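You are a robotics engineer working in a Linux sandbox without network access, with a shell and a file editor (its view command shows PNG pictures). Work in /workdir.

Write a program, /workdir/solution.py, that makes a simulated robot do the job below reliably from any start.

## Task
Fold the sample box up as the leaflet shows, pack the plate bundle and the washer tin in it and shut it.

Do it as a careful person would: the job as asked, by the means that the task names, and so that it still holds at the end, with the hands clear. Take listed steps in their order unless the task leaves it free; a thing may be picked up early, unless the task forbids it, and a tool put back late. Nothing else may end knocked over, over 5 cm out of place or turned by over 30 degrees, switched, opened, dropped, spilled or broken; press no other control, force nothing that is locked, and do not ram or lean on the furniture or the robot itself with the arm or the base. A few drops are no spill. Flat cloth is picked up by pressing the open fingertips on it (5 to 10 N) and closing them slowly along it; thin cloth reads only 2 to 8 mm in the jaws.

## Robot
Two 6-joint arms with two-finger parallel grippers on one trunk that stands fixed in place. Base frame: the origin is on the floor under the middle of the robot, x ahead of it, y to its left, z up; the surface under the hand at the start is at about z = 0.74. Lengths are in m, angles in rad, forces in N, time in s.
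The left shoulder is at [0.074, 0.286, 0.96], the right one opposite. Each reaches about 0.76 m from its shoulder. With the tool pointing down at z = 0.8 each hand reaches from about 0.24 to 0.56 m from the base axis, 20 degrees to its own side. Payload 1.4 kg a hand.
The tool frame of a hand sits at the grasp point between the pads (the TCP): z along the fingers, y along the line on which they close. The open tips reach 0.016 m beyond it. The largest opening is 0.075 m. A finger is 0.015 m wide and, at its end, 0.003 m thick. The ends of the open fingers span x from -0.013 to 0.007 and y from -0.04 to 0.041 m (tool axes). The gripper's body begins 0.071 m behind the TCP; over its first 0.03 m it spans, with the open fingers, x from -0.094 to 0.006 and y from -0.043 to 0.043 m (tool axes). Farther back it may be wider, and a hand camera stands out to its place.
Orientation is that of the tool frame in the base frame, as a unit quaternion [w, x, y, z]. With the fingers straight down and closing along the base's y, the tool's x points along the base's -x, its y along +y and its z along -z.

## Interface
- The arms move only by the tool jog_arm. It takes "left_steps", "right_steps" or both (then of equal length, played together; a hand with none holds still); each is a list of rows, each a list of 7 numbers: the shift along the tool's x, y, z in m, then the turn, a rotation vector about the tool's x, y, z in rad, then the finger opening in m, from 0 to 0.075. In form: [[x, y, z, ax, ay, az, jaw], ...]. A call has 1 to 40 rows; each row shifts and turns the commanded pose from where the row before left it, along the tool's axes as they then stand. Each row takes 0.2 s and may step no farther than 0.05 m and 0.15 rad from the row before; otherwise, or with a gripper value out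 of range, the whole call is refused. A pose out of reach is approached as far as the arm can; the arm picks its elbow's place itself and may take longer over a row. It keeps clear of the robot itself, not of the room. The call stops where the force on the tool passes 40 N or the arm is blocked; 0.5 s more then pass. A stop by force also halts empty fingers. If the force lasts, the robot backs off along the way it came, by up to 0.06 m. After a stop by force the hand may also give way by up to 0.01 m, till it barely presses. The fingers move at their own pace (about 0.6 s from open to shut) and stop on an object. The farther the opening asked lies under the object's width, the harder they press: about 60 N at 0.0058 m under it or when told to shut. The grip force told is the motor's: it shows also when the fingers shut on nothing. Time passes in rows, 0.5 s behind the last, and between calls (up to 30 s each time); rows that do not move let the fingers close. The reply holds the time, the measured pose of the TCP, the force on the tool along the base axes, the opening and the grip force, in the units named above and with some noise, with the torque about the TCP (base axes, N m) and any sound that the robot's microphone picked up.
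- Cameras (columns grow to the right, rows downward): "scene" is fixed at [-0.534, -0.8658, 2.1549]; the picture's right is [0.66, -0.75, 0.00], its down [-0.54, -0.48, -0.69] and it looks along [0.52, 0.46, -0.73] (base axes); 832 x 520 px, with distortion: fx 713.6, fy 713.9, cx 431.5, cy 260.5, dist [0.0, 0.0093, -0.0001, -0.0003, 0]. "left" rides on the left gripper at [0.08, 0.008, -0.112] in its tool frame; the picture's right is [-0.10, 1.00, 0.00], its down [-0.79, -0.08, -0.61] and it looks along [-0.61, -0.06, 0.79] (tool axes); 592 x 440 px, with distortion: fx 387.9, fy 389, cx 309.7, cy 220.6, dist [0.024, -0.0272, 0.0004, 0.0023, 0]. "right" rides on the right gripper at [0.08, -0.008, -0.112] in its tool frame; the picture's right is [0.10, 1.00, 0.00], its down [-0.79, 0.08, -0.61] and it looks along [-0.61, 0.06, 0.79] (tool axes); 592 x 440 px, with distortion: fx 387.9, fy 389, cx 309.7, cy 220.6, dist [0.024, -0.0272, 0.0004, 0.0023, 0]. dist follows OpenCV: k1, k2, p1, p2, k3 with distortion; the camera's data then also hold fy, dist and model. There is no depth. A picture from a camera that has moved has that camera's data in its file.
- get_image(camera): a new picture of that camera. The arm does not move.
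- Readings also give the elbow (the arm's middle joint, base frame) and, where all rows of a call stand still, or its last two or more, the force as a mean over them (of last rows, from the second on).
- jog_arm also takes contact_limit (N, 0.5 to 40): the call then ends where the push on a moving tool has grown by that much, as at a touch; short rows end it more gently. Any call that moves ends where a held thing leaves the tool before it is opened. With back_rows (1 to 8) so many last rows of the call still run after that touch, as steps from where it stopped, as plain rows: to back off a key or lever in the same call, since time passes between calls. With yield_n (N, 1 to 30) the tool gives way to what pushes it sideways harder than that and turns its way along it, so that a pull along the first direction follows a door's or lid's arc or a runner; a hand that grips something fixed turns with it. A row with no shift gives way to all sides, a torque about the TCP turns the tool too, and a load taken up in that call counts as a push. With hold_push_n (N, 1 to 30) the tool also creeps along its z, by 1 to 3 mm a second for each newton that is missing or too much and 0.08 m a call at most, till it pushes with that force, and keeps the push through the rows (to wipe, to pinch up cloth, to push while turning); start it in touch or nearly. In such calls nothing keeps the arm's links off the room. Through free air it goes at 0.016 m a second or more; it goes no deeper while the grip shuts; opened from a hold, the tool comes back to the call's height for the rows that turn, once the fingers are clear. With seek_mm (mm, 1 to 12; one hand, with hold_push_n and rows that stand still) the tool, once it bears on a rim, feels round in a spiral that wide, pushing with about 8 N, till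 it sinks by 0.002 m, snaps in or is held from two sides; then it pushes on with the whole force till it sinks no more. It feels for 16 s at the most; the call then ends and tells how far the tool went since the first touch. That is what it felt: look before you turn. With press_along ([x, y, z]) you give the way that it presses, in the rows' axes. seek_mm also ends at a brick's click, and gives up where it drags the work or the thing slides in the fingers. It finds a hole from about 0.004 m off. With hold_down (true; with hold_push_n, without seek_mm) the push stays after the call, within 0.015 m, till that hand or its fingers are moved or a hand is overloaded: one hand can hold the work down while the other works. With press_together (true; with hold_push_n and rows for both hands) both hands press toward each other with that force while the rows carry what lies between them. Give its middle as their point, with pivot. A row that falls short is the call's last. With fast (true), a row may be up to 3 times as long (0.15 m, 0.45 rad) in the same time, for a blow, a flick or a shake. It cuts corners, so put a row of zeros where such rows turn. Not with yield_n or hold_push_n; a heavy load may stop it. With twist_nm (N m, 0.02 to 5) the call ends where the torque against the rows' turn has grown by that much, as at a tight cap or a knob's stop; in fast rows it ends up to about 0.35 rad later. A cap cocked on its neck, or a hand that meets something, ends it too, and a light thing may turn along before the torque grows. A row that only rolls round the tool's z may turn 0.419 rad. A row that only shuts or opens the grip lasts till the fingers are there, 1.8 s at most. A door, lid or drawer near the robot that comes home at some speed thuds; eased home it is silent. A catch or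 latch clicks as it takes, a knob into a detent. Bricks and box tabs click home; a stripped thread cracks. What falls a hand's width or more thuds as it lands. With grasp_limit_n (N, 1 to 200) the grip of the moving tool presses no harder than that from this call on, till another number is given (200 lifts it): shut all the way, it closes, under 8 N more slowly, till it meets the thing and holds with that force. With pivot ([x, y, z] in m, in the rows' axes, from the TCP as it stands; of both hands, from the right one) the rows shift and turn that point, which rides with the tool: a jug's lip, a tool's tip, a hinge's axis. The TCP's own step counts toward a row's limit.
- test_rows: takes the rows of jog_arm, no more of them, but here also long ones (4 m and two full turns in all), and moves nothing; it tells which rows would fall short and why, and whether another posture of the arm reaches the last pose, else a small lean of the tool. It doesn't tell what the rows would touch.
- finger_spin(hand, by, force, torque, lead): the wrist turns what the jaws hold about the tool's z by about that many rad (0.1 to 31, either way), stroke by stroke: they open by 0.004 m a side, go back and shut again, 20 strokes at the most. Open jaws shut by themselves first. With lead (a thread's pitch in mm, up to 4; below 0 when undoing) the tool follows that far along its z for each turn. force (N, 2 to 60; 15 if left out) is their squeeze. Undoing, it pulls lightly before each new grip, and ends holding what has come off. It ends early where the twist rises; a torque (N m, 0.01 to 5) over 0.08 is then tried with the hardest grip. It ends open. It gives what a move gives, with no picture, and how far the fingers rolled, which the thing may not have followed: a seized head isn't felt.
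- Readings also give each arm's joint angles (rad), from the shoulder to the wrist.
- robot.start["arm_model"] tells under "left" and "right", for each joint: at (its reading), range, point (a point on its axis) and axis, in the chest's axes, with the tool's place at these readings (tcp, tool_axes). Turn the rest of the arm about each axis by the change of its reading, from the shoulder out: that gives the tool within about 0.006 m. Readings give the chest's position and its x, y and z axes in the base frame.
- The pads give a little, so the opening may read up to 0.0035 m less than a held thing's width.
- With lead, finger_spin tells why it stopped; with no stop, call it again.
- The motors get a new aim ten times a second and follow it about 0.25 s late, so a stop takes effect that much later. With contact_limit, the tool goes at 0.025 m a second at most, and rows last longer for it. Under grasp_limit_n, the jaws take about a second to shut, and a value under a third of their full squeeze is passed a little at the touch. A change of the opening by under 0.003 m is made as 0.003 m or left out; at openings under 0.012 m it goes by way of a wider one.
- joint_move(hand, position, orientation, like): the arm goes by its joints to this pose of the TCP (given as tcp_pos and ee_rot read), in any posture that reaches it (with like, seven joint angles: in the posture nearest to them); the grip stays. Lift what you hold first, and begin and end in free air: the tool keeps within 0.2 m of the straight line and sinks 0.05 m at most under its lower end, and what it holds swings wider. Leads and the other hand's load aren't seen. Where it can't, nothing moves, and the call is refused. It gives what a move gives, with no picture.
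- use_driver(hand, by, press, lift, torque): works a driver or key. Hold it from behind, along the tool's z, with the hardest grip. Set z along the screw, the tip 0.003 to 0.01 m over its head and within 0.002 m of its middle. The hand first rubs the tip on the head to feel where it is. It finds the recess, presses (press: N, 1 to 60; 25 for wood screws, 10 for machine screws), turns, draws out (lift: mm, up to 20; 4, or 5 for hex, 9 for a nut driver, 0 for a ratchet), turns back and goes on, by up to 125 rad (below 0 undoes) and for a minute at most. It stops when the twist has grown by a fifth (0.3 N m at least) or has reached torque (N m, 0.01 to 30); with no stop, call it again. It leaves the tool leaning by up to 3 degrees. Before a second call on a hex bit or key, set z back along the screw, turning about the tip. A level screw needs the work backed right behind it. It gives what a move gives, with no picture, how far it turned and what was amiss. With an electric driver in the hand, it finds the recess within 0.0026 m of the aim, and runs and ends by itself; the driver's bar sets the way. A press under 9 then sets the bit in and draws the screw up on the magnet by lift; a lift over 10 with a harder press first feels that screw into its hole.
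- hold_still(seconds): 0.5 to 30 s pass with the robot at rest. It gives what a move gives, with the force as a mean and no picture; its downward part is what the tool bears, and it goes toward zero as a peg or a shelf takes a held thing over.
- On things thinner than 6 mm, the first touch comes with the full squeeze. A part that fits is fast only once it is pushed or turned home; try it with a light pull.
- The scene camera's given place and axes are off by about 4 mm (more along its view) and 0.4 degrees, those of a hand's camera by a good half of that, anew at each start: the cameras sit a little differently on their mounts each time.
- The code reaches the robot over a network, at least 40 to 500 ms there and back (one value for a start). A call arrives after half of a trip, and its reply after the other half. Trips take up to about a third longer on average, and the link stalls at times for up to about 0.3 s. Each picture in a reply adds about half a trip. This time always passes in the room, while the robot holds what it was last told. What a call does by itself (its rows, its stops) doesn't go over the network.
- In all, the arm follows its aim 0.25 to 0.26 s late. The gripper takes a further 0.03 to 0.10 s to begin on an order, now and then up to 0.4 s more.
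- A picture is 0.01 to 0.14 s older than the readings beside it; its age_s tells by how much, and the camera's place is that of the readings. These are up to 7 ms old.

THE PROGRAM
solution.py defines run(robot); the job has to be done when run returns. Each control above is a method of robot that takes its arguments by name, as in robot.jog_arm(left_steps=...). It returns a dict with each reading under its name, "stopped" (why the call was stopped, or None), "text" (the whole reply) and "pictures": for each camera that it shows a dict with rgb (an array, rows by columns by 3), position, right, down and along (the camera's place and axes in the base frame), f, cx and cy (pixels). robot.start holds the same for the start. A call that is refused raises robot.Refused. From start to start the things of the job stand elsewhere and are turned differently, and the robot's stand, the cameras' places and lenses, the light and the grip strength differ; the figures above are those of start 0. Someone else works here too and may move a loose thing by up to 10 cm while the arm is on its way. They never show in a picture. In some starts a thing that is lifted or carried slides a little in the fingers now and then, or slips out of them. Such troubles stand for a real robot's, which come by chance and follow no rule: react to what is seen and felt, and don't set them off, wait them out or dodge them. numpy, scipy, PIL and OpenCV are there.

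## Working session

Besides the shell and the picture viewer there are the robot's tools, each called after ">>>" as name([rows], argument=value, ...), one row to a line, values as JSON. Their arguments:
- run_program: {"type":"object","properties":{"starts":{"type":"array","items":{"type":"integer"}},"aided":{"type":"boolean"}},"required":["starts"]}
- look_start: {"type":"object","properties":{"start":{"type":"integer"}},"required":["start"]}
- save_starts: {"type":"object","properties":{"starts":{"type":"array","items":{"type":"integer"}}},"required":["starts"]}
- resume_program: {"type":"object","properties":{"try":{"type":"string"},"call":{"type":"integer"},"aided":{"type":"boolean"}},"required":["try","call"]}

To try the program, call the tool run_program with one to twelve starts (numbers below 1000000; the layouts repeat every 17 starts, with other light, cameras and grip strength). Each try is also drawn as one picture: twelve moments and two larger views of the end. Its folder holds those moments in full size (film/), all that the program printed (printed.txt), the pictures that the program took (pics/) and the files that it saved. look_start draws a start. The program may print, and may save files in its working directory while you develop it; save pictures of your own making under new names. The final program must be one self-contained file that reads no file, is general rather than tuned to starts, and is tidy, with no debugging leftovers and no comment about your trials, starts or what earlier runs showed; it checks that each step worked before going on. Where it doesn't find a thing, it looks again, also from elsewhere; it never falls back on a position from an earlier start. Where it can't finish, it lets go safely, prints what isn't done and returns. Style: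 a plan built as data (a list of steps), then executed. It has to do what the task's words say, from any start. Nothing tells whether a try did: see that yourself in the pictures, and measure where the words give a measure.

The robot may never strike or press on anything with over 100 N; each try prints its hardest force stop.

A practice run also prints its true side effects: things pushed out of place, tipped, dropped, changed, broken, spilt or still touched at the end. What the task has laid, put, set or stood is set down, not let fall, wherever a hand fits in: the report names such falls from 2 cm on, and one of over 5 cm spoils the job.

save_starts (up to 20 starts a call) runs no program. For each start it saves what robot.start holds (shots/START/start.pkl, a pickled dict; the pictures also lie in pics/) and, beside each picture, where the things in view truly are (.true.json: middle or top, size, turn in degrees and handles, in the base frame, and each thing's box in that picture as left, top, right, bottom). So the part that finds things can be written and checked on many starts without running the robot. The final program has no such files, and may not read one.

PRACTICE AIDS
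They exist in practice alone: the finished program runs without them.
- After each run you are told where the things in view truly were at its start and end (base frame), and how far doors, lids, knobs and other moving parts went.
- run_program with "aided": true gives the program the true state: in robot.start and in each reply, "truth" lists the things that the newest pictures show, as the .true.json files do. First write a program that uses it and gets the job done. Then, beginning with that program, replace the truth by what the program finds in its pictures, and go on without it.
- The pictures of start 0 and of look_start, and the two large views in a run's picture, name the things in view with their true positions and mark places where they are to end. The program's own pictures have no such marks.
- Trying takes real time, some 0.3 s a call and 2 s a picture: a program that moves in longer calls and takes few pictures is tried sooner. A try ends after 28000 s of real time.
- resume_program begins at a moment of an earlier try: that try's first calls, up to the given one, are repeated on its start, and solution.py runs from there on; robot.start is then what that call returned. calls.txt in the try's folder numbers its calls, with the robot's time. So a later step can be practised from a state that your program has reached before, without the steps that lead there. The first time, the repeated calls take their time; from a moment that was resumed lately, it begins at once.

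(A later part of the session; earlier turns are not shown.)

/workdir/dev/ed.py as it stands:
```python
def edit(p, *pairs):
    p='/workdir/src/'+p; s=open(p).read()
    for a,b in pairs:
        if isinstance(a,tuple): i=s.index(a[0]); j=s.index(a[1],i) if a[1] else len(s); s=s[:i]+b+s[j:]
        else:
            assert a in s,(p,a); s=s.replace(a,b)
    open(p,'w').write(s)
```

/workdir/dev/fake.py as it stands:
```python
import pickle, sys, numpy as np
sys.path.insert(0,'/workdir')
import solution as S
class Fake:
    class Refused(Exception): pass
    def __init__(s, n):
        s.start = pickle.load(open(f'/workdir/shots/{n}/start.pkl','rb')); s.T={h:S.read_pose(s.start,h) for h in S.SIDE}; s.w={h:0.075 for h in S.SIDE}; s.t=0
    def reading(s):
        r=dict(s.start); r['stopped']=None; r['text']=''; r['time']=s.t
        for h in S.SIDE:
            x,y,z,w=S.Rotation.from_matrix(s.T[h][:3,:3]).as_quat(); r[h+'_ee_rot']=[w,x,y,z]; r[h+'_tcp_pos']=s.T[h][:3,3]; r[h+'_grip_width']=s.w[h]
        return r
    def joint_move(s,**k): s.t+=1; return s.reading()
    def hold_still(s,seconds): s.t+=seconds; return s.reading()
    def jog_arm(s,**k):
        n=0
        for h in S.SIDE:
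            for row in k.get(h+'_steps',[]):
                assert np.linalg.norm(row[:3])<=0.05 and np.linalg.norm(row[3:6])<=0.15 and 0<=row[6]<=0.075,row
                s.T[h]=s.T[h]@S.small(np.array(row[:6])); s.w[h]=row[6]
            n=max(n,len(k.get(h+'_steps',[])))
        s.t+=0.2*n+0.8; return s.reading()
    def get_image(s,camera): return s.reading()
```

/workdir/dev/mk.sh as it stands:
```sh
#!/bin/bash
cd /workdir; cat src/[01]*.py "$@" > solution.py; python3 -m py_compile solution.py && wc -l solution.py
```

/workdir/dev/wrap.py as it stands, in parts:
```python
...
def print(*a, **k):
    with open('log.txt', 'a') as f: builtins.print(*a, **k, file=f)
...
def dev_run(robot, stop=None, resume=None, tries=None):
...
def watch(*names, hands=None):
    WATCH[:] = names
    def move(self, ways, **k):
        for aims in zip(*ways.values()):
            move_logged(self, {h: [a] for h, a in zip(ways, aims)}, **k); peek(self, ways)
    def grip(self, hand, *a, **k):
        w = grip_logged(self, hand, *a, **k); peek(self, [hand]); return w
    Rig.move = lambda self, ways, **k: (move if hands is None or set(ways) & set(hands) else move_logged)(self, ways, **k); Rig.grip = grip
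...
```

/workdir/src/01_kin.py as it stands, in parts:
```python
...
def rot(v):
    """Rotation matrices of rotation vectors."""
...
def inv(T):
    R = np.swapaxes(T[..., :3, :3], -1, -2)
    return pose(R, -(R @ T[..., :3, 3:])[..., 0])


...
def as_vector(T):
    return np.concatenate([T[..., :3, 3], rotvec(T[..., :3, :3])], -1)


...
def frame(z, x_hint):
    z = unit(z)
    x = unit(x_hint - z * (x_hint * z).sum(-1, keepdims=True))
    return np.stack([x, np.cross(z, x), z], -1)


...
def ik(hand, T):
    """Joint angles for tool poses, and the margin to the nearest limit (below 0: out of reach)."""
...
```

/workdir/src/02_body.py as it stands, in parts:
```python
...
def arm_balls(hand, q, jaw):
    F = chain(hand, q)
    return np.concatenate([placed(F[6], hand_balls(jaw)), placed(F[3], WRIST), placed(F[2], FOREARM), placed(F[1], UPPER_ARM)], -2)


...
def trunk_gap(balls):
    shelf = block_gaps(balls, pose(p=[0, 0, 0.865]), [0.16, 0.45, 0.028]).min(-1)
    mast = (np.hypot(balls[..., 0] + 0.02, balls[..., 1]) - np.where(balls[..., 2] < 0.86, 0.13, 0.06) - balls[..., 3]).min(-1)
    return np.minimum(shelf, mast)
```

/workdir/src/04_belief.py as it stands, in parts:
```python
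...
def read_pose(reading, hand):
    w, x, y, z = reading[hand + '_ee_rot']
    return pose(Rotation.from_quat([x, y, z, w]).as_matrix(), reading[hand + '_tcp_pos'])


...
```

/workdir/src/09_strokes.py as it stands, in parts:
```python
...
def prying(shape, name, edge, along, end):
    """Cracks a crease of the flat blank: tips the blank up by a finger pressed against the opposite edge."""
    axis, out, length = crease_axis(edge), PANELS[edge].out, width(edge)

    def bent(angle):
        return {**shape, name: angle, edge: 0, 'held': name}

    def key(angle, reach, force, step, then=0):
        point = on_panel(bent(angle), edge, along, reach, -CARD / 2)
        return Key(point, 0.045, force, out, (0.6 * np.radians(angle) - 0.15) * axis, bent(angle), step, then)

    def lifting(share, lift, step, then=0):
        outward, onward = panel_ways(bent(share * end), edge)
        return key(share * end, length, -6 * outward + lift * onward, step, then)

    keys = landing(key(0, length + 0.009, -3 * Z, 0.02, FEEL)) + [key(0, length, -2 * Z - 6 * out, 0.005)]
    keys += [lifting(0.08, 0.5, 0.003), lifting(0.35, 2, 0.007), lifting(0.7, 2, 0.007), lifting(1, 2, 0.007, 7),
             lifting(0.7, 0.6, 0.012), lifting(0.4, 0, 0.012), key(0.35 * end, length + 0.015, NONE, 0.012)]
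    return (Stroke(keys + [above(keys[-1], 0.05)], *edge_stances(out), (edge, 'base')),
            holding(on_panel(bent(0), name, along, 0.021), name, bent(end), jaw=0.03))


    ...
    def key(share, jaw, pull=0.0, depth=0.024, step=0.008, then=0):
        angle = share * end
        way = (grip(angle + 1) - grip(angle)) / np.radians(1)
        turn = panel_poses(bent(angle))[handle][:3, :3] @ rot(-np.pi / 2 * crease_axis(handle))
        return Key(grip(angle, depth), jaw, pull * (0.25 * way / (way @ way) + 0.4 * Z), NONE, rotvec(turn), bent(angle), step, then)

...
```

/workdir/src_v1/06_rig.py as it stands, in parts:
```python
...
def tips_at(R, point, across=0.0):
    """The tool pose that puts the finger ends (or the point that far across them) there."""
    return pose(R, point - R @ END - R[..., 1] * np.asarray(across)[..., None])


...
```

```bash
cd /workdir && cat dev/wrap.py; grep -n "\*\*" runs/080_start15/log.txt | cut -c1-600
```

```text
# ================================================================ development wrapper
import pickle, time, os, traceback
np.set_printoptions(precision=1, suppress=True, linewidth=220)
import builtins
def print(*a, **k):
    with open('log.txt', 'a') as f: builtins.print(*a, **k, file=f)
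if os.environ.get('OFFLINE'): print = builtins.print
class Counter:
    def __init__(s, r, n=0): s.r, s.n, s.start, s.Refused, s.truth, s.t, s.fresh, s.when = r, n, r.start, r.Refused, {}, 0, {}, {}
    def __getattr__(s, k):
        f = getattr(s.r, k)
        def g(**kw):
            s.n += 1
            try: r = f(**kw)
            except s.Refused as e: print('  !! #%d refused' % s.n, k, str(e)[:150]); raise
            s.t = r.get('time', s.t)
            if r.get('stopped'): print('  !! #%d' % s.n, r['stopped'][:100])
            for l in r['text'].split('\n'):
                if any(w in l.lower() for w in ('sound', 'click', 'thud', 'hear', 'crack', 'out of reach')): print('  ** #%d' % s.n, l[:120])
            if k == 'get_image': s.fresh = things(r); s.truth.update(s.fresh); s.when.update({n: s.n for n in s.fresh})
            return r
        return g
def things(r):
    t = r.get('truth') or []
    return {x['name']: x for x in (t['things'] if isinstance(t, dict) else t)}
def tname(n, sense):
    if n == 'base': return 'sample box'
    a, b = ('right', 'left') if sense > 0 else ('left', 'right')
    return 'sample box ' + n.replace('wing', 'lid wing').replace('flap', 'lid flap').replace('near', a).replace('far', b)
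def ab(n): return ''.join(w[0] for w in n.split()) if ' ' in n else n
def truth_angles(t, sense): return {n: t[tname(n, sense)]['now'] for n in CREASES if tname(n, sense) in t}
def truth_place(belief, t, angles):
    P = panel_poses({**belief.shape, **angles}); A = []; W = []
    for n, p in PANELS.items():
        if tname(n, belief.sense) in t:
            x = t[tname(n, belief.sense)]
            A.append((apply(P[p.parent], p.hinge)[:2] if p.parent else np.zeros(2)) * [belief.sense, 1]); W.append(x.get('pivot', x['centre'])[:2])
    if len(A) < 3: return None
    A = np.array(A) @ [1, 1j]; W = np.array(W) @ [1, 1j]
    r = ((W - W.mean()) * (A - A.mean()).conj()).sum(); r /= abs(r); c = W.mean() - r * A.mean()
    return np.array([c.real, c.imag, belief.x[2] + (np.angle(r) - belief.x[2] + np.pi) % (2 * np.pi) - np.pi])
SIGHTS = []
_sight = Eyes.sight
def sight_logged(self, hand):
    before = pickle.dumps(self.belief.__dict__); s = _sight(self, hand); s.n = self.rig.robot.n; s.truth = dict(self.rig.robot.fresh)
    pickle.dump(dict(belief=before, hand=hand, n=s.n, white=self.white[hand], jaw=self.rig.opening(hand), other=self.planner.resting(OTHER[hand]), truth=s.truth,
                     items=dict(self.room.items), picture={k: v for k, v in s.picture.items() if k != 'rgb'}), open('sight%04d.pkl' % s.n, 'wb'))
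    return s
Eyes.sight = sight_logged
_register = Eyes.register
def register_logged(self, sight, *a, **k):
    b = self.belief; tip = apply(inv(b.lens(sight.hand)), END); V = sight.view(); t0 = time.process_time()
    fit = _register(self, sight, *a, **k)
    d = (apply(inv(sight.view()), tip) - apply(inv(V), tip)) * 1000
    print('    fit #%d %s' % (sight.n, sight.hand[0]), '%d/%d' % (fit.found.sum(), fit.shown.sum()) if fit else 'NONE', d, '%.1fs' % (time.process_time() - t0))
    return fit
Eyes.register = register_logged
_best = Planner.best_of
def best_logged(self, options, box):
    t0 = time.process_time(); r = _best(self, options, box)
    print('    plan cost %.1f' % r[0], 'option', [o is r[1] for o in options].index(True) if r[1] else None, 'of', len(options), {h[0]: (R[:, 2].round(2).tolist(), R[:, 0].round(2).tolist()) for h, R in (r[2] or {}).items()} if r[1] else '', 'at', box[:2, 3] * 1000, '%.1fs' % (time.process_time() - t0))
    return r
Planner.best_of = best_logged
_move = Rig.move
def move_logged(self, ways, **k):
    _move(self, ways, **k); B = inv(self.belief.box())
    for h in ways:
        a = self.aim[h]
        print('      #%d %s' % (self.robot.n, h[0]), 'aim', apply(B @ a.pose, a.at) * 1000, 'miss', B[:3, :3] @ self.miss(h) * 1000, 'F', B[:3, :3] @ self.reading[h + '_contact_force'], 'w%.1f' % (self.opening(h) * 1000))
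Rig.move = move_logged
_grip = Rig.grip
def grip_logged(self, hand, jaw, *a, **k):
    w = _grip(self, hand, jaw, *a, **k); print('      #%d %s grip %.0f -> %.1f' % (self.robot.n, hand[0], jaw * 1000, w * 1000)); return w
Rig.grip = grip_logged
_stock = Job.take_stock
def stock_logged(self):
    d = self.doubts is not None and self.station is not None
    try: _stock(self)
    finally:
        if d: report(self.rig, self.room)
Job.take_stock = stock_logged
_spot = Eyes.spot
def spot_logged(self, name, sights, near=None):
    r = _spot(self, name, sights, near); t = self.rig.robot.truth.get(name)
    print('    spot #%d' % self.rig.robot.n, name, self.room.items[name] * [1000, 1000, 57.3] if r else None, t and (t['centre'], t['yaw'], t.get('tilt'))); return r
Eyes.spot = spot_logged
RIG = ('jaw', 'sent', 'q', 'lag', 'aim', 'carrying', 'clicks')
def save_state(job, title):
    rig = job.rig
    d = dict(title=title, n=rig.robot.n, belief=vars(job.belief), room=vars(job.room), white=job.eyes.white, truth=rig.robot.truth,
             rig={k: getattr(rig, k) for k in RIG if k != 'aim'}, aim={h: tuple(a) for h, a in rig.aim.items()},
             job={k: v for k, v in vars(job).items() if k not in ('belief', 'room', 'rig', 'planner', 'eyes', 'way_back')})
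    if not os.environ.get('OFFLINE'): pickle.dump(d, open('state%04d.pkl' % rig.robot.n, 'wb'))
def START_PICTURES(path):
    import glob; out = {}
    for f in sorted(glob.glob('/workdir/runs/*_start%s/sight0*.pkl' % path.split('_start')[1].split('/')[0]))[-40:]:
        d = pickle.load(open(f, 'rb')); out[d['hand']] = dict(d['picture'], rgb=np.zeros((440, 592, 3), np.uint8))
    return out
def load_state(robot, path):
    d = pickle.load(open(path, 'rb')); robot.n = d['n']; robot.truth = d['truth']
    job = Job.__new__(Job); job.belief = Belief.__new__(Belief); job.belief.fixed = []; job.belief.rests = ['base']; vars(job.belief).update(d['belief']); vars(job.belief).pop('lies_on', 0);
    if not job.belief.fixed and d['rig'].get('clicks'): job.belief.fixed = list(TRAY)
    job.room = Room(); vars(job.room).update(d['room'])
    rig = job.rig = Rig.__new__(Rig); rig.robot, rig.belief, rig.reading = robot, job.belief, robot.start; rig.clicks = 0; vars(rig).update(d['rig']); rig.aim = {h: Aim(*a) for h, a in d['aim'].items()}
    job.planner = Planner(rig, job.room); robot.start.setdefault('pictures', {}); robot.start['pictures'] = {**START_PICTURES(path), **robot.start['pictures']}; job.eyes = Eyes(rig, job.planner); job.eyes.white = d['white']; job.way_back = None; vars(job).update(d['job'])
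    return job, d['title']
class Enough(Exception): pass
def logged_plan(stop=None):
    def wrap(step):
        def action(job, *a):
            save_state(job, step.title)
            if step.title == stop: raise Enough
            print('=== #%d %.0fs' % (job.rig.robot.n, job.rig.robot.t), step.title, 'attempt', job.attempt); step.action(job, *a)
            if step.action is Job.survey: report(job.rig, job.room); print('edge %.3f station' % job.room.edge, job.station * [1000, 1000, 57.3]); save_map(job.room)
        return step._replace(action=action)
    return [wrap(s) for s in make_plan()]
def dev_run(robot, stop=None, resume=None, tries=None):
    robot = Counter(robot); plan = logged_plan(stop); first = 0
    if tries: plan = [s._replace(tries=tries) for s in plan]
    if resume:
        job, title = load_state(robot, resume); first = [s.title for s in plan].index(title)
    else: job = Job(robot)
    undone = None
    try:
        for step in plan[first:]:
            if step.title == stop: job.take_stock(); save_state(job, stop); break
            if not job.achieve(step, plan): undone = step.title; break
        with suppress(Failure): job.planner.travel(PARK)
    except Enough: pass
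    except Exception: print(traceback.format_exc()); undone = 'CRASH'
    print('END', undone, '%.0fs' % robot.t); builtins.print('END', undone)
WATCH = []
def peek(rig, hands, label=''):
    t = {}
    for c in list(hands) + ['scene']:
        t.update(things(rig.robot.get_image(camera=c))); A = truth_angles(t, rig.belief.sense)
        if all(n in A for n in WATCH): break
    print('        ~#%d' % rig.robot.n, label, ' '.join('%s %s' % (ab(n), '%.0f' % A[n] if n in A else '?') for n in WATCH), 'tilt', t.get('sample box', {}).get('tilt'))
def watch(*names, hands=None):
    WATCH[:] = names
    def move(self, ways, **k):
        for aims in zip(*ways.values()):
            move_logged(self, {h: [a] for h, a in zip(ways, aims)}, **k); peek(self, ways)
    def grip(self, hand, *a, **k):
        w = grip_logged(self, hand, *a, **k); peek(self, [hand]); return w
    Rig.move = lambda self, ways, **k: (move if hands is None or set(ways) & set(hands) else move_logged)(self, ways, **k); Rig.grip = grip
def report(rig, room, label=''):
    b = rig.belief; t = rig.robot.truth; A = truth_angles(t, b.sense); S = b.shape; p = truth_place(b, rig.robot.fresh, {**S, **A}); old = {n: rig.robot.n - rig.robot.when.get(tname(n, b.sense), 0) > 3 for n in CREASES}
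    print('  #%d %.0fs cpu%.0f' % (rig.robot.n, rig.robot.t, time.process_time()), label, b.lies_on, b.x[:3] * [1000, 1000, 57.3], 'err', None if p is None else (b.x[:3] - p) * [1000, 1000, 57.3], 'tilt', t.get('sample box', {}).get('tilt'))
    print('     ', ' '.join('%s %.0f%s' % (ab(n), S[n], '(%.0f%s)' % (A[n], '~' if old[n] else '!!' * int(abs(A[n] - S[n]) > 6)) if n in A else '') for n in CREASES if max(abs(S[n]), abs(A.get(n, 0))) > 2 and not (n in b.fixed and abs(A.get(n, 90) - 90) < 4)))
def report_items(rig, room):
    t = rig.robot.truth
    for n in ITEMS: print('     ', n, room.items[n] * [1000, 1000, 57.3] if n in room.items else None, n in t and (t[n]['centre'], t[n]['yaw'], t[n].get('tilt')))
def save_map(room, name='map.png'):
    cv2.imwrite(name, np.dstack([(room.low == 0) * 150, np.broadcast_to((room.XS < room.edge)[:, None], room.low.shape) * 100, (room.tall == 0) * 255]).astype(np.uint8)[::-1, ::-1])
151:  ** #98 right hand out of reach, approached as far as the arm can: row 2 (row 2: the arm would meet the robot's body; short by 0
166:  ** #115 right hand out of reach, approached as far as the arm can: row 2 (row 2: the arm would meet the robot's body; short by 0
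200:  ** #132 right hand out of reach, approached as far as the arm can: row 2 (row 2: the arm would meet the robot's body; short by 0
215:  ** #149 right hand out of reach, approached as far as the arm can: row 2 (row 2: the arm would meet the robot's body; short by 0
230:  ** #166 right hand out of reach, approached as far as the arm can: row 2 (row 2: the arm would meet the robot's body; short by 0
```

```bash
cd /workdir && cat src/06_rig.py && ls runs/080_start1/ | head -50 | tr '\n' ' ' && ls runs/080_start1/pics | tr '\n' ' ' && grep " fit" runs/080_start1/log.txt | sed -n 20,50p
```

```text
# ---------------------------------------------------------------- moving the arms

MOST_LEAD = 0.1, 0.29
Aim = namedtuple('Aim', 'pose jaw force at step', defaults=(NONE, END, 0.02))


def tips_at(R, point, across=0.0):
    """The tool pose that puts the finger ends (or the point that far across them) there."""
    return pose(R, point - R @ END - R[..., 1] * np.asarray(across)[..., None])


def shifted(aim, shift):
    return aim._replace(pose=pose(p=shift) @ aim.pose)


def blend(A, B, share):
    """Poses between A and B; the finger ends go straight."""
    R = A[:3, :3] @ rot(share[:, None] * rotvec(A[:3, :3].T @ B[:3, :3]))
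    a, b = apply(A, END), apply(B, END)
    return tips_at(R, a + share[:, None] * (b - a))


def lead(hand, q, force, at):
    """How far the joints must be asked beyond their places for a point of the tool to exert a force, and what share
    of the force they can be asked for."""
    frames = chain(hand, q)
    point = frames[6][..., :3, 3] + (frames[6][..., :3, :3] @ at[..., None])[..., 0]
    extra = torques(frames, point, force) * (1 / STIFFNESS + FLEX)
    change = fk(hand, q + extra) - frames[6]
    far, turned = np.linalg.norm(change[..., :3, 3], axis=-1), np.linalg.norm(change[..., :3, :3], axis=(-1, -2)) / np.sqrt(2)
    share = 1 / np.maximum(1, np.maximum(far / MOST_LEAD[0], turned / MOST_LEAD[1]))
    return extra * share[..., None], share


def joint_paths(ways):
    """Postures, a row apart, that lead each hand of {hand: [postures]} through its own, all ending together."""
    marks = {h: np.r_[0, np.cumsum(np.abs(np.diff(qs, axis=0) * [1.4, 1.4, 1.4, 1, 1, 1]).max(1) + 1e-6)] for h, qs in ways.items()}
    share = np.linspace(0, 1, 2 + int(max(m[-1] for m in marks.values()) / 0.12))
    return {h: np.stack([np.interp(share * marks[h][-1], marks[h], q) for q in np.transpose(qs)], 1) for h, qs in ways.items()}


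class Rig:
    """Moves the soft arms to true poses: it asks for as much more as friction and the wanted force take up."""

    def __init__(self, robot, belief):
        self.robot, self.belief, self.reading, self.carrying, self.clicks = robot, belief, robot.start, None, 0
        self.jaw = {h: min(0.075, self.opening(h)) for h in SIDE}
        self.sent, self.q, self.lag, self.aim = {}, {}, {}, {}
        self.settle()

    def call(self, control, **arguments):
        self.reading = getattr(self.robot, control)(**arguments)
        self.clicks += sum(line.count('click') for line in self.reading['text'].split('\n') if line.startswith('heard'))

    def opening(self, hand):
        return self.reading[hand + '_grip_width']

    def joints(self, hand):
        return ik(hand, read_pose(self.reading, hand))[0]

    def tool(self, hand):
        load = STIFFNESS * (ik(hand, self.sent[hand])[0] - self.joints(hand))
        return self.belief.tool(hand, self.joints(hand) - FLEX * load)

    def miss(self, hand):
        """How far the working finger's end is from where it is meant to be."""
        aim = self.aim[hand]
        return apply(self.tool(hand), aim.at) - apply(aim.pose, aim.at)

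    def anchor(self, hand):
        """Makes the commanded pose that of the readings."""
        T = self.sent[hand] = read_pose(self.reading, hand)
        x, y, z, w = Rotation.from_matrix(T[:3, :3]).as_quat()
        with suppress(self.robot.Refused):
            self.call('joint_move', hand=hand, position=T[:3, 3].tolist(), orientation=[w, x, y, z])

    def settle(self):
        """Takes the arms as they stand."""
        for h in SIDE:
            self.anchor(h)
            self.q[h], self.lag[h] = ik(h, self.sent[h])[0], np.zeros(6)
            self.aim[h] = Aim(self.belief.tool(h, self.q[h]), self.jaw[h])

    def commands(self, hand, qs, loads):
        out = []
        for q, extra in zip(qs, lead(hand, qs, loads[:, :3], loads[:, 3:])[0]):
            self.lag[hand] = np.clip(self.lag[hand] + 4 * (q - self.q[hand]), -DEAD_BAND, DEAD_BAND)
            self.q[hand] = q
            out.append(np.clip(q + extra + self.lag[hand], LIMITS[:, 0] + 0.01, LIMITS[:, 1] - 0.01))
        return fk(hand, np.array(out))

    def rows(self, goals):
        """Splits {hand: [(pose, opening)]} into rows: the goal's number, {hand: row} and {hand: pose after it}."""
        at = {h: self.sent[h] for h in goals}
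        for number, goal in enumerate(zip(*goals.values())):
            steps = [as_vector(inv(at[h]) @ T) for h, (T, _) in zip(goals, goal)]
            count = 1 + int(max(max(np.linalg.norm(s[:3]) / 0.045, np.linalg.norm(s[3:]) / 0.14) for s in steps))
            for poses in zip(*(blend(at[h], T, np.arange(1, count + 1) / count) for h, (T, _) in zip(goals, goal))):
                row = {h: as_vector(inv(at[h]) @ T).tolist() + [float(jaw)] for h, T, (_, jaw) in zip(goals, poses, goal)}
                at = dict(zip(goals, poses))
                yield number, row, at

    def send(self, goals, **options):
        """Commands {hand: [(pose, opening)]}. A stop because card left a grip drops the push of both hands;
        that is taken up again."""
        rows = list(self.rows(goals))
        for first in range(0, len(rows), 40):
            part = rows[first:first + 40]
            self.call('jog_arm', **{h + '_steps': [row[h] for _, row, _ in part] for h in goals}, **options)
            why = self.reading['stopped'] or ('out of reach' if 'out of reach' in self.reading['text'] else None)
            stop_row = re.search(r'in row (\d+)', why or '')
            number, row, at = part[min(int(stop_row.group(1)), len(part)) - 1 if stop_row else -1]
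            for h in goals:
                self.sent[h], self.jaw[h] = at[h], row[h][6]
            if why and 'left the tool' in why and not self.carrying:
                pushes = {h: [(self.sent[h], self.jaw[h])] * 2 for h in SIDE}
                for h in SIDE:
                    self.anchor(h)
                self.send(pushes)
                return self.send({h: goal[number:] for h, goal in goals.items()}, **options)
            if why:
                self.settle()
                raise Failure('an arm was stopped: ' + why)

    def move(self, ways, **options):
        """Leads the hands through {hand: [aims]} in straight lines, in step with each other."""
        poses, jaws, loads = ({h: [] for h in ways} for _ in range(3))
        at = dict(self.aim)
        for aims in zip(*ways.values()):
            count = np.ceil(max(max(np.linalg.norm(apply(aim.pose, END) - apply(at[h].pose, END)) / aim.step,
                                    np.linalg.norm(as_vector(inv(at[h].pose) @ aim.pose)[3:]) / 0.12,
                                    np.linalg.norm(aim.force - at[h].force) / 3, 1) for h, aim in zip(ways, aims)))
            share = np.arange(1, count + 1) / count
            for h, aim in zip(ways, aims):
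                now, at[h] = at[h], aim
                poses[h] += list(blend(now.pose, aim.pose, share))
                jaws[h] += list(now.jaw + share * (aim.jaw - now.jaw))
                loads[h] += list(np.linspace(np.r_[now.force, now.at], np.r_[aim.force, aim.at], len(share) + 1)[1:])
        postures = {h: self.belief.joints(h, np.array(poses[h])) for h in ways}
        if min(margin.min() for _, margin in postures.values()) < 0:
            raise Failure('a hand cannot reach')
        self.aim = at
        self.send({h: list(zip(self.commands(h, postures[h][0], np.array(loads[h])), jaws[h])) for h in ways}, **options)

    def swing(self, paths, aims):
        """Leads the hands by their joints along {hand: postures} to {hand: aim}."""
        self.aim = {**self.aim, **aims}
        self.send({h: [(T, aims[h].jaw) for T in self.commands(h, qs[1:], np.zeros((len(qs) - 1, 6)))] for h, qs in paths.items()})

    def grip(self, hand, jaw, rows=4, **options):
        """Opens or shuts the fingers where they stand."""
        self.aim[hand] = self.aim[hand]._replace(jaw=jaw)
        self.send({hand: [(self.sent[hand], jaw)] * rows}, **options)
        return self.opening(hand)

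    def wait(self, seconds):
        self.call('hold_still', seconds=seconds)
calls.txt film film.png log.txt map.png pics printed.txt sight0004.pkl sight0005.pkl sight0007.pkl sight0008.pkl sight0010.pkl sight0011.pkl sight0013.pkl sight0014.pkl sight0016.pkl sight0017.pkl sight0019.pkl sight0020.pkl sight0022.pkl sight0024.pkl sight0026.pkl sight0028.pkl sight0037.pkl sight0039.pkl sight0040.pkl sight0043.pkl sight0044.pkl sight0046.pkl sight0047.pkl sight0050.pkl sight0051.pkl sight0053.pkl sight0054.pkl sight0057.pkl sight0058.pkl sight0061.pkl sight0062.pkl sight0070.pkl sight0071.pkl sight0073.pkl sight0074.pkl sight0082.pkl sight0083.pkl sight0085.pkl sight0086.pkl sight0094.pkl sight0095.pkl sight0097.pkl sight0098.pkl 000_left.json 000_left.png 000_right.json 000_right.png 000_scene.json 000_scene.png 004_left.json 004_left.png 005_right.json 005_right.png 008_left.json 008_left.png 009_right.json 009_right.png 012_left.json 012_left.png 013_right.json 013_right.png 016_left.json 016_left.png 017_right.json 017_right.png 019_left.json 019_left.png 020_right.json 020_right.png 023_left.json 023_left.png 024_right.json 024_right.png 026_right.json 026_right.png 029_right.json 029_right.png 031_right.json 031_right.png 034_right.json 034_right.png 045_right.json 045_right.png 048_left.json 048_left.png 049_right.json 049_right.png 053_left.json 053_left.png 054_right.json 054_right.png 057_left.json 057_left.png 058_right.json 058_right.png 062_left.json 062_left.png 063_right.json 063_right.png 066_left.json 066_left.png 067_right.json 067_right.png 071_left.json 071_left.png 072_right.json 072_right.png 076_right.json 076_right.png 077_left.json 077_left.png 089_left.json 089_left.png 090_right.json 090_right.png 092_right.json 092_right.png 093_left.json 093_left.png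 104_left.json 104_left.png 105_right.json 105_right.png 108_right.json 108_right.png 109_left.json 109_left.png 119_left.json 119_left.png 120_right.json 120_right.png 123_right.json 123_right.png 124_left.json 124_left.png 134_left.json 134_left.png 135_right.json 135_right.png 137_right.json 137_right.png 138_left.json 138_left.png 148_left.json 148_left.png 149_right.json 149_right.png     fit #8 r 63/163 [0. 0. 0.] 0.1s
    fit #8 r 63/163 [0. 0. 0.] 0.1s
    fit #4 l 55/126 [0. 0. 0.] 0.1s
    fit #5 r 24/59 [0. 0. 0.] 0.1s
    fit #7 l 47/128 [0. 0. 0.] 0.1s
    fit #10 l 61/67 [-2.8 -0.1  2.9] 0.0s
    fit #11 r NONE [0. 0. 0.] 0.0s
    fit #13 l 126/131 [-1.9  2.   1.5] 0.0s
    fit #14 r 133/135 [-1.   1.6  0.1] 0.0s
    fit #16 l 131/141 [-0.5 -1.8  0.6] 0.0s
    fit #17 r 115/131 [-0.9  0.5 -0.9] 0.0s
    fit #19 l 68/69 [-0.5 -0.5 -0.6] 0.0s
    fit #20 r 82/93 [-0.1  1.1 -0.6] 0.0s
    fit #39 l 48/54 [ 0.4 -0.4  0.2] 0.0s
    fit #40 r 64/68 [0.7 0.1 1. ] 0.0s
    fit #43 l 160/171 [-2.2  8.4 -0.2] 0.1s
    fit #44 r 128/153 [ 0.9  0.8 -0.2] 0.0s
    fit #43 l 159/171 [ 1.2  5.2 -0.2] 0.1s
    fit #44 r 128/153 [ 0.8  0.5 -0.3] 0.0s
    fit #46 l 51/58 [ 0.1  0.9 -0.1] 0.0s
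    fit #47 r 68/85 [-0.7 -0.3 -0.3] 0.0s
    fit #50 l 163/172 [-0.6 14.5 -0. ] 0.1s
    fit #51 r 110/124 [1.5 2.4 0.2] 0.0s
    fit #50 l 162/171 [ 0.2 -1.6 -0.1] 0.1s
    fit #51 r 110/124 [1.4 1.8 0.2] 0.0s
    fit #53 l 50/55 [ 0.1  0.5 -0.4] 0.0s
    fit #54 r 39/45 [-0.3 -1.2 -0.3] 0.0s
    fit #57 l 166/176 [-0.1 -0.3  0.1] 0.1s
    fit #58 r 134/144 [0.6 0.3 0.1] 0.0s
    fit #61 r 64/67 [1.6 1.2 0. ] 0.1s
    fit #62 l 33/33 [ 0.8  0.1 -0.1] 0.0s
```

```bash
cd /workdir && cat > dev/x.py <<'E'
def run(robot):
    watch('far side', 'near side', hands=['right'])
    dev_run(robot, resume='/workdir/runs/080_start1/state0058.pkl', stop='stand the far side up', tries=1)
E
dev/mk.sh dev/wrap.py dev/x.py; sed -n 56,66p runs/080_start1/calls.txt | cut -c1-100
```

```text
2333 solution.py
56 97.7 s jog_arm
57 97.8 s get_image
58 97.9 s get_image
59 102.7 s jog_arm
60 106.8 s jog_arm
61 106.9 s get_image
62 107.1 s get_image
63 110.8 s jog_arm
64 113.1 s jog_arm
65 120.2 s jog_arm
66 127.8 s hold_still
```

>>> resume_program(try="080_start1", call=58, aided=true)

```text
start 1: the program ran to its end; ended at 152 s after 37 calls; force stops 0; side effects: none; picture: runs/081_start1/film.png
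truly, at the start (base frame, m): sample box middle [0.411, 0.174, 0.741], turned 177.0 degrees; plate bundle middle [0.301, -0.339, 0.748], turned 134.0 degrees; sample box inside top [0.411, 0.172, 0.743], turned 177.0 degrees; washer tin middle [0.417, -0.276, 0.748], turned -96.0 degrees; sample box right back ear middle [0.292, 0.072, 0.741], turned to 0.0 degrees (shut 90.0, open 0.0); sample box right side middle [0.297, 0.179, 0.741], turned to -0.0 degrees (shut 90.0, open 0.0); sample box back wall middle [0.406, 0.065, 0.741], turned to -0.0 degrees (shut 90.0, open 0.0); sample box right lid wing middle [0.298, -0.038, 0.741], turned to 0.0 degrees (shut 90.0, open 0.0); sample box lid middle [0.401, -0.039, 0.741], turned to 0.0 degrees (shut 90.0, open 0.0); sample box right front ear middle [0.302, 0.287, 0.741], turned to -0.0 degrees (shut 90.0, open 0.0); sample box front wall middle [0.416, 0.283, 0.741], turned to -0.0 degrees (shut 90.0, open 0.0); sample box left back ear middle [0.52, 0.062, 0.741], turned to 0.0 degrees (shut 90.0, open 0.0); sample box left side middle [0.525, 0.169, 0.741], turned to -0.0 degrees (shut 90.0, open 0.0); sample box wall top middle [0.417, 0.314, 0.741], turned to -0.0 degrees (shut 90.0, open 0.0); sample box left lid wing middle [0.504, -0.047, 0.741], turned to 0.0 degrees (shut 90.0, open 0.0); sample box lid flap middle [0.396, -0.138, 0.741], turned to 0.0 degrees (shut 90.0, open 0.0)
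truly, at the end (base frame, m): sample box middle [0.409, 0.094, 0.741], turned 179.0 degrees; plate bundle middle [0.301, -0.339, 0.748], turned 134.0 degrees; sample box inside top [0.409, 0.092, 0.743], turned 179.0 degrees; washer tin middle [0.415, -0.335, 0.748], turned -96.0 degrees; folded work shirt middle [0.39, 0.546, 0.769], turned -89.0 degrees; sample box inner wall middle [0.412, 0.264, 0.743], turned to -0.0 degrees (shut 90.0, open 0.0); sample box wall top middle [0.411, 0.234, 0.742], turned to 0.0 degrees (shut 90.0, open 0.0); sample box right front ear middle [0.297, 0.203, 0.742], turned to 0.0 degrees (shut 90.0, open 0.0); sample box lid flap middle [0.405, -0.219, 0.742], turned to 0.3 degrees (shut 90.0, open 0.0); sample box front wall middle [0.411, 0.203, 0.742], turned to 0.7 degrees (shut 90.0, open 0.0); ear defenders middle [0.0, -0.85, 1.001], turned 170.0 degrees
truly, parts that move: sample box right back ear turns from 90 (shut) to 0 (open) degrees: 0 at the start, 0 to 0 on the way, 0 at the end; sample box right side turns from 90 (shut) to 0 (open) degrees: -0 at the start, -0.1 to 8.6 on the way, 1.1 at the end; sample box back wall turns from 90 (shut) to 0 (open) degrees: -0 at the start, -0 to 14 on the way, 0 at the end; sample box right lid wing turns from 90 (shut) to 0 (open) degrees: 0 at the start, 0 to 0.3 on the way, 0.3 at the end; sample box lid turns from 90 (shut) to 0 (open) degrees: 0 at the start, 0 to 6.2 on the way, -0 at the end; sample box right front ear turns from 90 (shut) to 0 (open) degrees: -0 at the start, -0 to -0 on the way, 0 at the end; sample box front wall turns from 90 (shut) to 0 (open) degrees: -0 at the start, -0 to 2.5 on the way, 0.7 at the end; sample box left back ear turns from 90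 (shut) to 0 (open) degrees: 0 at the start, 0 to 0.3 on the way, 0.3 at the end
END None
```

```bash
cd /workdir && cut -c1-150 runs/081_start1/log.txt; ls runs/081_start1/pics | tr '\n' ' '; cat dev/mont.py | head -20
```

```text
=== #58 0s crack the far side attempt 0
    plan cost 0.3 option 2 of 4 {'r': ([0.0, -0.56, -0.83], [0.0, 0.83, -0.56]), 'l': ([0.06, 0.19, -0.98], [0.27, 0.94, 0.2])} at [400.1  90.2] 1.0s
    fit #61 r 66/69 [0.  0.7 0.5] 0.1s
    fit #62 l 32/32 [ 1.3 -0.2 -0.1] 0.1s
      #63 l aim [-107.5   -0.     4.6] miss [ 1.4  1.5 -0.4] F [-0.6  1.6 19.5] w30.1
      #64 r aim [150.8  -0.   71.1] miss [-2.2 -0.2  1. ] F [-0.3  0.2  0.1] w45.1
        ~#65  fs -0 ns 0 tilt 0
      #66 r aim [150.8  -0.   11.1] miss [0.5 1.4 0.1] F [-0.  -0.4  0.6] w45.1
        ~#67  fs -0 ns 0 tilt 0
      #68 r aim [150.8  -0.    1.1] miss [-0.3  1.2  3.3] F [0.  1.4 3.5] w45.1
        ~#69  fs -0 ns 0 tilt 0
      #70 r aim [150.8  -0.    1.1] miss [-0.4  0.4  3.4] F [0.4 1.3 6.3] w44.8
        ~#71  fs -0 ns 0 tilt 0
      #72 r aim [141.8   0.    4.5] miss [-1.8  3.8 -0.9] F [7.1 3.5 4.5] w45.4
        ~#73  fs -0 ns -0 tilt 0
      #74 r aim [141.5   0.   18.6] miss [-1.8  4.2  0. ] F [ 6.2  2.4 -1.1] w45.4
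        ~#75  fs 4 ns 1 tilt 4
      #76 r aim [134.    0.   65.2] miss [-3.3  4.2  1.5] F [ 5.5  0.5 -1.4] w45.4
        ~#77  fs 15 ns 5 tilt 15
      #78 r aim [110.4   0.  121.7] miss [-5.3  3.2 -0.1] F [8.1 2.  1.8] w45.4
        ~#79  fs 30 ns 6 tilt 30
      #80 r aim [ 78.8   0.  163.5] miss [-5.5  2.2 -1.7] F [6.3 1.3 1.5] w45.4
        ~#81  fs 42 ns 9 tilt 42
      #83 r aim [110.4   0.  121.7] miss [-4.9  2.6  0.3] F [ 3.9 -1.3  2.2] w45.4
        ~#84  fs 30 ns 5 tilt 30
      #85 r aim [131.6   0.   73.7] miss [-3.8  3.   1. ] F [ 3.  -1.4  1.7] w45.4
        ~#86  fs 18 ns 3 tilt 17
      #87 r aim [148.5   0.   69.2] miss [2.6 2.2 0.8] F [1.6 1.5 0.6] w45.1
        ~#88  fs 10 ns 1 tilt 10
      #89 r aim [148.5   0.  119.2] miss [ 1.2 -0.7  1.3] F [ 0.1 -0.1 -0.6] w45.1
        ~#90  fs 10 ns 1 tilt 10
      #91 l aim [-107.5   -0.    74.6] miss [ 0.5 -0.1  0. ] F [ 1.1 -0.5  0. ] w30.1
    fit #93 l 109/130 [ 1.3  3.4 -1. ] 0.1s
    fit #94 r 136/145 [-0.8 -3.  -0.3] 0.1s
  #94 147s cpu3  base [401.1  91.1 179.9] err [-8.1 -2.5  0.8] tilt 0
      fs 15(17) fw 1(3~)
END None 152s
073_right.json 073_right.png 077_right.json 077_right.png 078_left.json 078_left.png 082_right.json 082_right.png 084_right.json 084_right.png 086_right.json 086_right.png 088_right.json 088_right.png 090_right.json 090_right.png 093_right.json 093_right.png 095_right.json 095_right.png 098_right.json 098_right.png 100_right.json 100_right.png 104_right.json 104_right.png 106_right.json 106_right.png 108_right.json 108_right.png 110_right.json 110_right.png 114_left.json 114_left.png 115_right.json 115_right.png import sys,glob
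from PIL import Image,ImageDraw
def mont(files,out,cols=3,w=592):
    ims=[Image.open(f).convert('RGB') for f in files]
    ims=[i.resize((w,int(i.height*w/i.width)),Image.LANCZOS) for i in ims]
    h=max(i.height for i in ims)
    M=Image.new('RGB',(w*min(cols,len(ims)),h*((len(ims)+cols-1)//cols)))
    for k,(i,f) in enumerate(zip(ims,files)):
        ImageDraw.Draw(i).text((4,4),f.split('/')[-1],fill=(255,255,0))
        M.paste(i,(w*(k%cols),h*(k//cols)))
    M.save(out)
if __name__=='__main__':
    mont(sys.argv[3:],'/workdir/v/m.png',int(sys.argv[1]),int(sys.argv[2]))
```

```bash
cd /workdir && cat src/01_kin.py | sed -n 1,140p; cat dev/dry.py
```

```text
import re
from collections import namedtuple
from contextlib import suppress
from copy import deepcopy
from itertools import product

import cv2
import numpy as np
from scipy.ndimage import distance_transform_edt, map_coordinates
from scipy.spatial.transform import Rotation

X, Y, Z = np.eye(3)
NONE = np.zeros(3)
TABLE = 0.74


class Failure(Exception):
    """A step did not work."""


# ---------------------------------------------------------------- poses

def unit(v):
    v = np.asarray(v, float)
    return v / (np.linalg.norm(v, axis=-1, keepdims=True) + 1e-12)


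def rot(v):
    """Rotation matrices of rotation vectors."""
    v = np.asarray(v, float)
    a = np.linalg.norm(v, axis=-1)[..., None, None] + 1e-12
    K = np.zeros(v.shape[:-1] + (3, 3))
    K[..., 2, 1], K[..., 0, 2], K[..., 1, 0] = v[..., 0], v[..., 1], v[..., 2]
    K = (K - np.swapaxes(K, -1, -2)) / a
    return np.eye(3) + np.sin(a) * K + (1 - np.cos(a)) * K @ K


def rotvec(R):
    return Rotation.from_matrix(R).as_rotvec()


def pose(R=np.eye(3), p=np.zeros(3)):
    R, p = np.asarray(R, float), np.asarray(p, float)
    T = np.zeros(np.broadcast_shapes(R.shape[:-2], p.shape[:-1]) + (4, 4))
    T[..., :3, :3], T[..., :3, 3], T[..., 3, 3] = R, p, 1
    return T


def inv(T):
    R = np.swapaxes(T[..., :3, :3], -1, -2)
    return pose(R, -(R @ T[..., :3, 3:])[..., 0])


def apply(T, P):
    """Points P (n x 3, or one) carried by the pose or poses T."""
    P = np.asarray(P, float)
    out = np.atleast_2d(P) @ np.swapaxes(T[..., :3, :3], -1, -2) + T[..., None, :3, 3]
    return out[..., 0, :] if P.ndim == 1 else out


def twist(v, centre):
    """A shift v[:3] with a turn v[3:] about a centre."""
    R = rot(v[..., 3:])
    return pose(R, centre - R @ centre + v[..., :3])


def small(v):
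    return pose(rot(v[..., 3:]), v[..., :3])


def as_vector(T):
    return np.concatenate([T[..., :3, 3], rotvec(T[..., :3, :3])], -1)


def on_table(place):
    """The poses of things that lie at (x, y, yaw)."""
    place = np.asarray(place, float)
    return pose(rot(place[..., 2:3] * Z), place[..., :1] * X + place[..., 1:2] * Y + TABLE * Z)


def grid(*axes):
    return np.stack(np.meshgrid(*axes, indexing='ij'), -1).reshape(-1, len(axes))


def frame(z, x_hint):
    z = unit(z)
    x = unit(x_hint - z * (x_hint * z).sum(-1, keepdims=True))
    return np.stack([x, np.cross(z, x), z], -1)


# ---------------------------------------------------------------- the arms' kinematics

SIDE = {'left': 1.0, 'right': -1.0}
OTHER = {'left': 'right', 'right': 'left'}
LIMITS = np.array([[-2.58, 2.58], [-1.536, 2.059], [0.035, 3.054], [-1.536, 1.536], [-1.536, 1.536], [-2.059, 2.059]])
STIFFNESS = np.array([80., 80., 80., 10., 10., 10.])
FLEX = np.array([0.0008, 0.0008, 0.0008, 0.011, 0.011, 0.011])
DEAD_BAND = np.array([0.002, 0.007, 0.005, 0.005, 0.004, 0.003])
AXES = np.array([Z, Y, Y, Y, Z, X])
LINKS = np.array([[0.02, 0, 0], [0, 0, 0.264], [0.245, 0, 0.06], [0.074, 0, 0], [0, 0, 0]])
FLANGE = pose([[0, 0, 1], [0, 1, 0], [-1, 0, 0]], [0.1663, 0, -0.044])
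TIP = 0.016
END = np.array([0.0025, 0, TIP])


def shoulder(hand):
    return np.array([0.06, 0.3 * SIDE[hand], 0.96])


def chain(hand, q):
    """The frames of the six joints and of the tool."""
    q = np.asarray(q) - [0, 0, np.pi / 2, 0, 0, 0]
    frames = [pose(rot(q[..., :1] * Z), shoulder(hand))]
    for j in range(1, 6):
        frames.append(frames[-1] @ pose(rot(q[..., j:j + 1] * AXES[j]), LINKS[j - 1]))
    return frames + [frames[-1] @ FLANGE]


def fk(hand, q):
    return chain(hand, q)[-1]


def ik(hand, T):
    """Joint angles for tool poses, and the margin to the nearest limit (below 0: out of reach)."""
    F = T @ inv(FLANGE)
    W = F[..., :3, 3] - shoulder(hand)
    yaw = np.arctan2(W[..., 1], W[..., 0])
    M = rot(-yaw[..., None] * Z) @ F[..., :3, :3]
    pitch = (np.arctan2(-M[..., 2, 0], M[..., 0, 0]) + 1) % (2 * np.pi) - 1
    r = np.hypot(W[..., 0], W[..., 1]) - 0.02 - 0.074 * np.cos(pitch)
    h = W[..., 2] + 0.074 * np.sin(pitch)
    a, b, d = 0.264, np.hypot(0.245, 0.06), np.hypot(r, h)
    bend = np.arccos(np.clip((d * d - a * a - b * b) / (2 * a * b), -1, 1))
    lift = np.arctan2(r, h) - np.arctan2(b * np.sin(bend), a + b * np.cos(bend))
    elbow = bend + np.arctan2(0.06, 0.245)
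    q = np.stack([yaw, lift, elbow, pitch - lift - elbow + np.pi / 2, np.arcsin(np.clip(M[..., 1, 0], -1, 1)),
                  np.arctan2(-M[..., 1, 2], M[..., 1, 1])], -1)
    return q, np.minimum(np.minimum(q - LIMITS[:, 0], LIMITS[:, 1] - q).min(-1), (a + b - d) * 10)


import os; os.environ['OFFLINE']='1'; os.environ['OPENBLAS_NUM_THREADS']='1'
import sys, glob, time, builtins, numpy as np
from fake import *
LOG=[]
def quiet(*a,**k): LOG.append(' '.join(str(x) for x in a))
S.print=quiet
S.Rig.move=S._move; S.Job.take_stock=S._stock
def look(self, unsure=()):
    k=np.zeros(len(S.PANELS)); t=time.process_time(); self.watch(list(unsure),k); self.belief.rests=self.belief.rests[-1:] if os.environ.get('BACK') and len(unsure)>1 else self.belief.rests[:1]; S.print('watch %.1fs'%(time.process_time()-t),' '.join('%s %.0f'%(S.ab(n),v) for n,v in zip(S.PANELS,k)))
S.Eyes.look=look; S.Eyes.sight=lambda s,h: None; S.Eyes.glance=lambda *a,**k: None; S.Eyes.spot=lambda *a,**k: True
def find_item(self,name):
    near=self.room.items[name]; _find(self,name); self.room.items[name]=near
_find=S.Eyes.find_item; S.Eyes.find_item=find_item
S.Rig.miss=lambda *a: np.zeros(3)
S.Job.gripping=lambda *a: True
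def grip(self,hand,jaw,*a,**k):
    S._grip(self,hand,jaw,*a,**k); self.clicks+=2*(k.get('grasp_limit_n')==9); return 0.009
S.Rig.grip=grip
_carry=S.Job.carry
def carry(self,name,goals,height):
    _carry(self,name,goals,height)
    y=[a for a in self.rig.aim.values() if a is not S.PARK['left'] and a is not S.PARK['right']]
    if height and name=='plate bundle': p=self.beside_box(self.room.items[name]); self.room.items[name][2]=self.belief.x[2]+np.pi/2*(abs(p[0])>0.02)
S.Job.carry=carry
def costs():
    c=[l.split()[2]+'/'+l.split()[4] for l in LOG if 'plan cost' in l]; return ' '.join(c if len(c)<5 else c[:2]+['..%d..'%len(c)]+c[-2:])
def start(path):
    n=int(path.split('start')[1].split('/')[0]); f=Fake(n%17); r=S.Counter(f); job,title=S.load_state(r,path)
    f.T=dict(job.rig.sent); f.w=dict(job.rig.jaw); job.rig.reading=f.reading(); return job,title
if __name__=='__main__':
  for run in sys.argv[1:]:
    job,title=start(sorted(glob.glob(f'/workdir/runs/{run}/state*.pkl'))[int(os.environ.get('STATE',1))]); plan=S.logged_plan(); out=[]
    if os.environ.get('STATION'): job.choose_station()
    for step in plan[[s.title for s in plan].index(title):]:
        LOG.clear(); t=time.process_time(); t0=job.rig.robot.t; ok=job.achieve(step._replace(tries=1),plan)
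        if LOG: out.append('%s%s[%s]%s'%(''.join(w[0] for w in step.title.split() if w!='the'),'' if ok else '!!!',costs(),' '.join(l for l in LOG if l.startswith(step.title))))
        if os.environ.get('V'): print('\n'.join(LOG)); print('cpu %.1f sim %.0f'%(time.process_time()-t,job.rig.robot.t-t0))
        if not ok and not os.environ.get('GO'): break
    print(run,job.station*[1000,1000,57.3],' '.join(out),'sim %.0f calls %d cpu %.0f'%(job.rig.robot.t,job.rig.robot.n,time.process_time()),flush=True)
```

```bash
cd /workdir && python3 - <<'E'
import sys; sys.path.insert(0,'dev')
from ed import edit
edit('09_strokes.py', ("[key(0, length, -2 * Z - 6 * out, 0.005)]", "[key(0, length, -2 * Z - 6 * out, 0.005, 0.5)]"))
E
cat > dev/x.py <<'E'
def run(robot):
    rng = np.random.default_rng(1); out = []
    T0 = read_pose(robot.start, 'right')
    for n in range(400):
        R = frame(-Z, rot(rng.uniform(-np.pi, np.pi) * Z) @ X) @ rot(rng.uniform(-0.7, 0.7) * Y) @ rot(rng.uniform(-0.25, 0.25) * X)
        p = np.array([0.32, rng.uniform(-0.3, 0.06), rng.uniform(0.74, 0.92)])
        Ts = np.array([tips_at(R, p - k * 0.005 * X) for k in range(38)])
        q, m = ik('right', Ts)
        if m[0] < 0.1: continue
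        k = int(np.argmax(np.r_[m, -1] < 0.05)); Ts = Ts[:k]
        g = trunk_gap(arm_balls('right', q[:k], 0.045))
        if g[0] < 0.03 or g.min() > 0.02: continue
        rows = [as_vector(inv(a) @ b).tolist() + [0.045] for a, b in zip([T0, *Ts], Ts)]
        try: r = robot.test_rows(right_steps=rows)
        except robot.Refused as e: print('refused', e); continue
        out.append((Ts, r['text']))
        if len(out) >= 110: break
    pickle.dump(out, open('probe.pkl', 'wb')); print(len(out)); print(out[0][1][:900])
E
dev/mk.sh dev/wrap.py dev/x.py
```

```text
2348 solution.py
```

>>> run_program(starts=[15])

```text
start 15: the program ran to its end; ended at 26 s after 110 calls; force stops 0; side effects: none; picture: runs/082_start15/film.png
truly, at the start (base frame, m): sample box middle [0.326, 0.072, 0.741], turned -3.0 degrees; plate bundle middle [0.261, -0.228, 0.748], turned -57.0 degrees; sample box inside top [0.326, 0.074, 0.743], turned -3.0 degrees; washer tin middle [0.406, -0.211, 0.748], turned -77.0 degrees; sample box back wall middle [0.332, 0.181, 0.741], turned to -0.0 degrees (shut 90.0, open 0.0); sample box left side middle [0.212, 0.079, 0.741], turned to -0.0 degrees (shut 90.0, open 0.0); sample box right side middle [0.44, 0.065, 0.741], turned to -0.0 degrees (shut 90.0, open 0.0); sample box front wall middle [0.32, -0.037, 0.741], turned to -0.0 degrees (shut 90.0, open 0.0); sample box inner wall middle [0.316, -0.098, 0.741], turned to 0.0 degrees (shut 90.0, open 0.0); sample box left back ear middle [0.218, 0.186, 0.741], turned to 0.0 degrees (shut 90.0, open 0.0); sample box wall top middle [0.318, -0.068, 0.741], turned to -0.0 degrees (shut 90.0, open 0.0); sample box right back ear middle [0.446, 0.173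, 0.741], turned to 0.0 degrees (shut 90.0, open 0.0); sample box left front ear middle [0.206, -0.029, 0.741], turned to -0.0 degrees (shut 90.0, open 0.0); sample box right front ear middle [0.433, -0.042, 0.741], turned to -0.0 degrees (shut 90.0, open 0.0); sample box lid middle [0.338, 0.285, 0.741], turned to 0.0 degrees (shut 90.0, open 0.0); folding leaflet middle [0.588, 0.147, 0.873], turned -96.0 degrees
truly, at the end (base frame, m): sample box middle [0.326, 0.072, 0.741], turned -3.0 degrees; plate bundle middle [0.261, -0.228, 0.748], turned -57.0 degrees; sample box inside top [0.326, 0.074, 0.743], turned -3.0 degrees; washer tin middle [0.406, -0.211, 0.748], turned -77.0 degrees; sample box back wall middle [0.332, 0.181, 0.741], turned to -0.0 degrees (shut 90.0, open 0.0); sample box left side middle [0.212, 0.079, 0.741], turned to -0.0 degrees (shut 90.0, open 0.0); sample box right side middle [0.44, 0.065, 0.741], turned to -0.0 degrees (shut 90.0, open 0.0); sample box front wall middle [0.32, -0.037, 0.741], turned to -0.0 degrees (shut 90.0, open 0.0); sample box inner wall middle [0.316, -0.098, 0.741], turned to 0.0 degrees (shut 90.0, open 0.0); sample box left back ear middle [0.218, 0.186, 0.741], turned to 0.0 degrees (shut 90.0, open 0.0); sample box wall top middle [0.318, -0.068, 0.741], turned to -0.0 degrees (shut 90.0, open 0.0); sample box right back ear middle [0.446, 0.173, 0.741], turned to 0.0 degrees (shut 90.0, open 0.0); sample box left front ear middle [0.206, -0.029, 0.741], turned to -0.0 degrees (shut 90.0, open 0.0); sample box right front ear middle [0.433, -0.042, 0.741], turned to -0.0 degrees (shut 90.0, open 0.0); sample box lid middle [0.338, 0.285, 0.741], turned to 0.0 degrees (shut 90.0, open 0.0); folding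 leaflet middle [0.588, 0.147, 0.873], turned -96.0 degrees
truly, parts that move: sample box back wall turns from 90 (shut) to 0 (open) degrees: -0 at the start, -0 to -0 on the way, -0 at the end; sample box left side turns from 90 (shut) to 0 (open) degrees: -0 at the start, -0 to -0 on the way, -0 at the end; sample box right side turns from 90 (shut) to 0 (open) degrees: -0 at the start, -0 to -0 on the way, -0 at the end; sample box front wall turns from 90 (shut) to 0 (open) degrees: -0 at the start, -0 to -0 on the way, -0 at the end; sample box inner wall turns from 90 (shut) to 0 (open) degrees: 0 at the start, 0 to 0 on the way, 0 at the end; sample box left back ear turns from 90 (shut) to 0 (open) degrees: 0 at the start, 0 to 0 on the way, 0 at the end; sample box wall top turns from 90 (shut) to 0 (open) degrees: -0 at the start, -0 to -0 on the way, -0 at the end; sample box right back ear turns from 90 (shut) to 0 (open) degrees: 0 at the start, 0 to 0 on the way, 0 at the end
```

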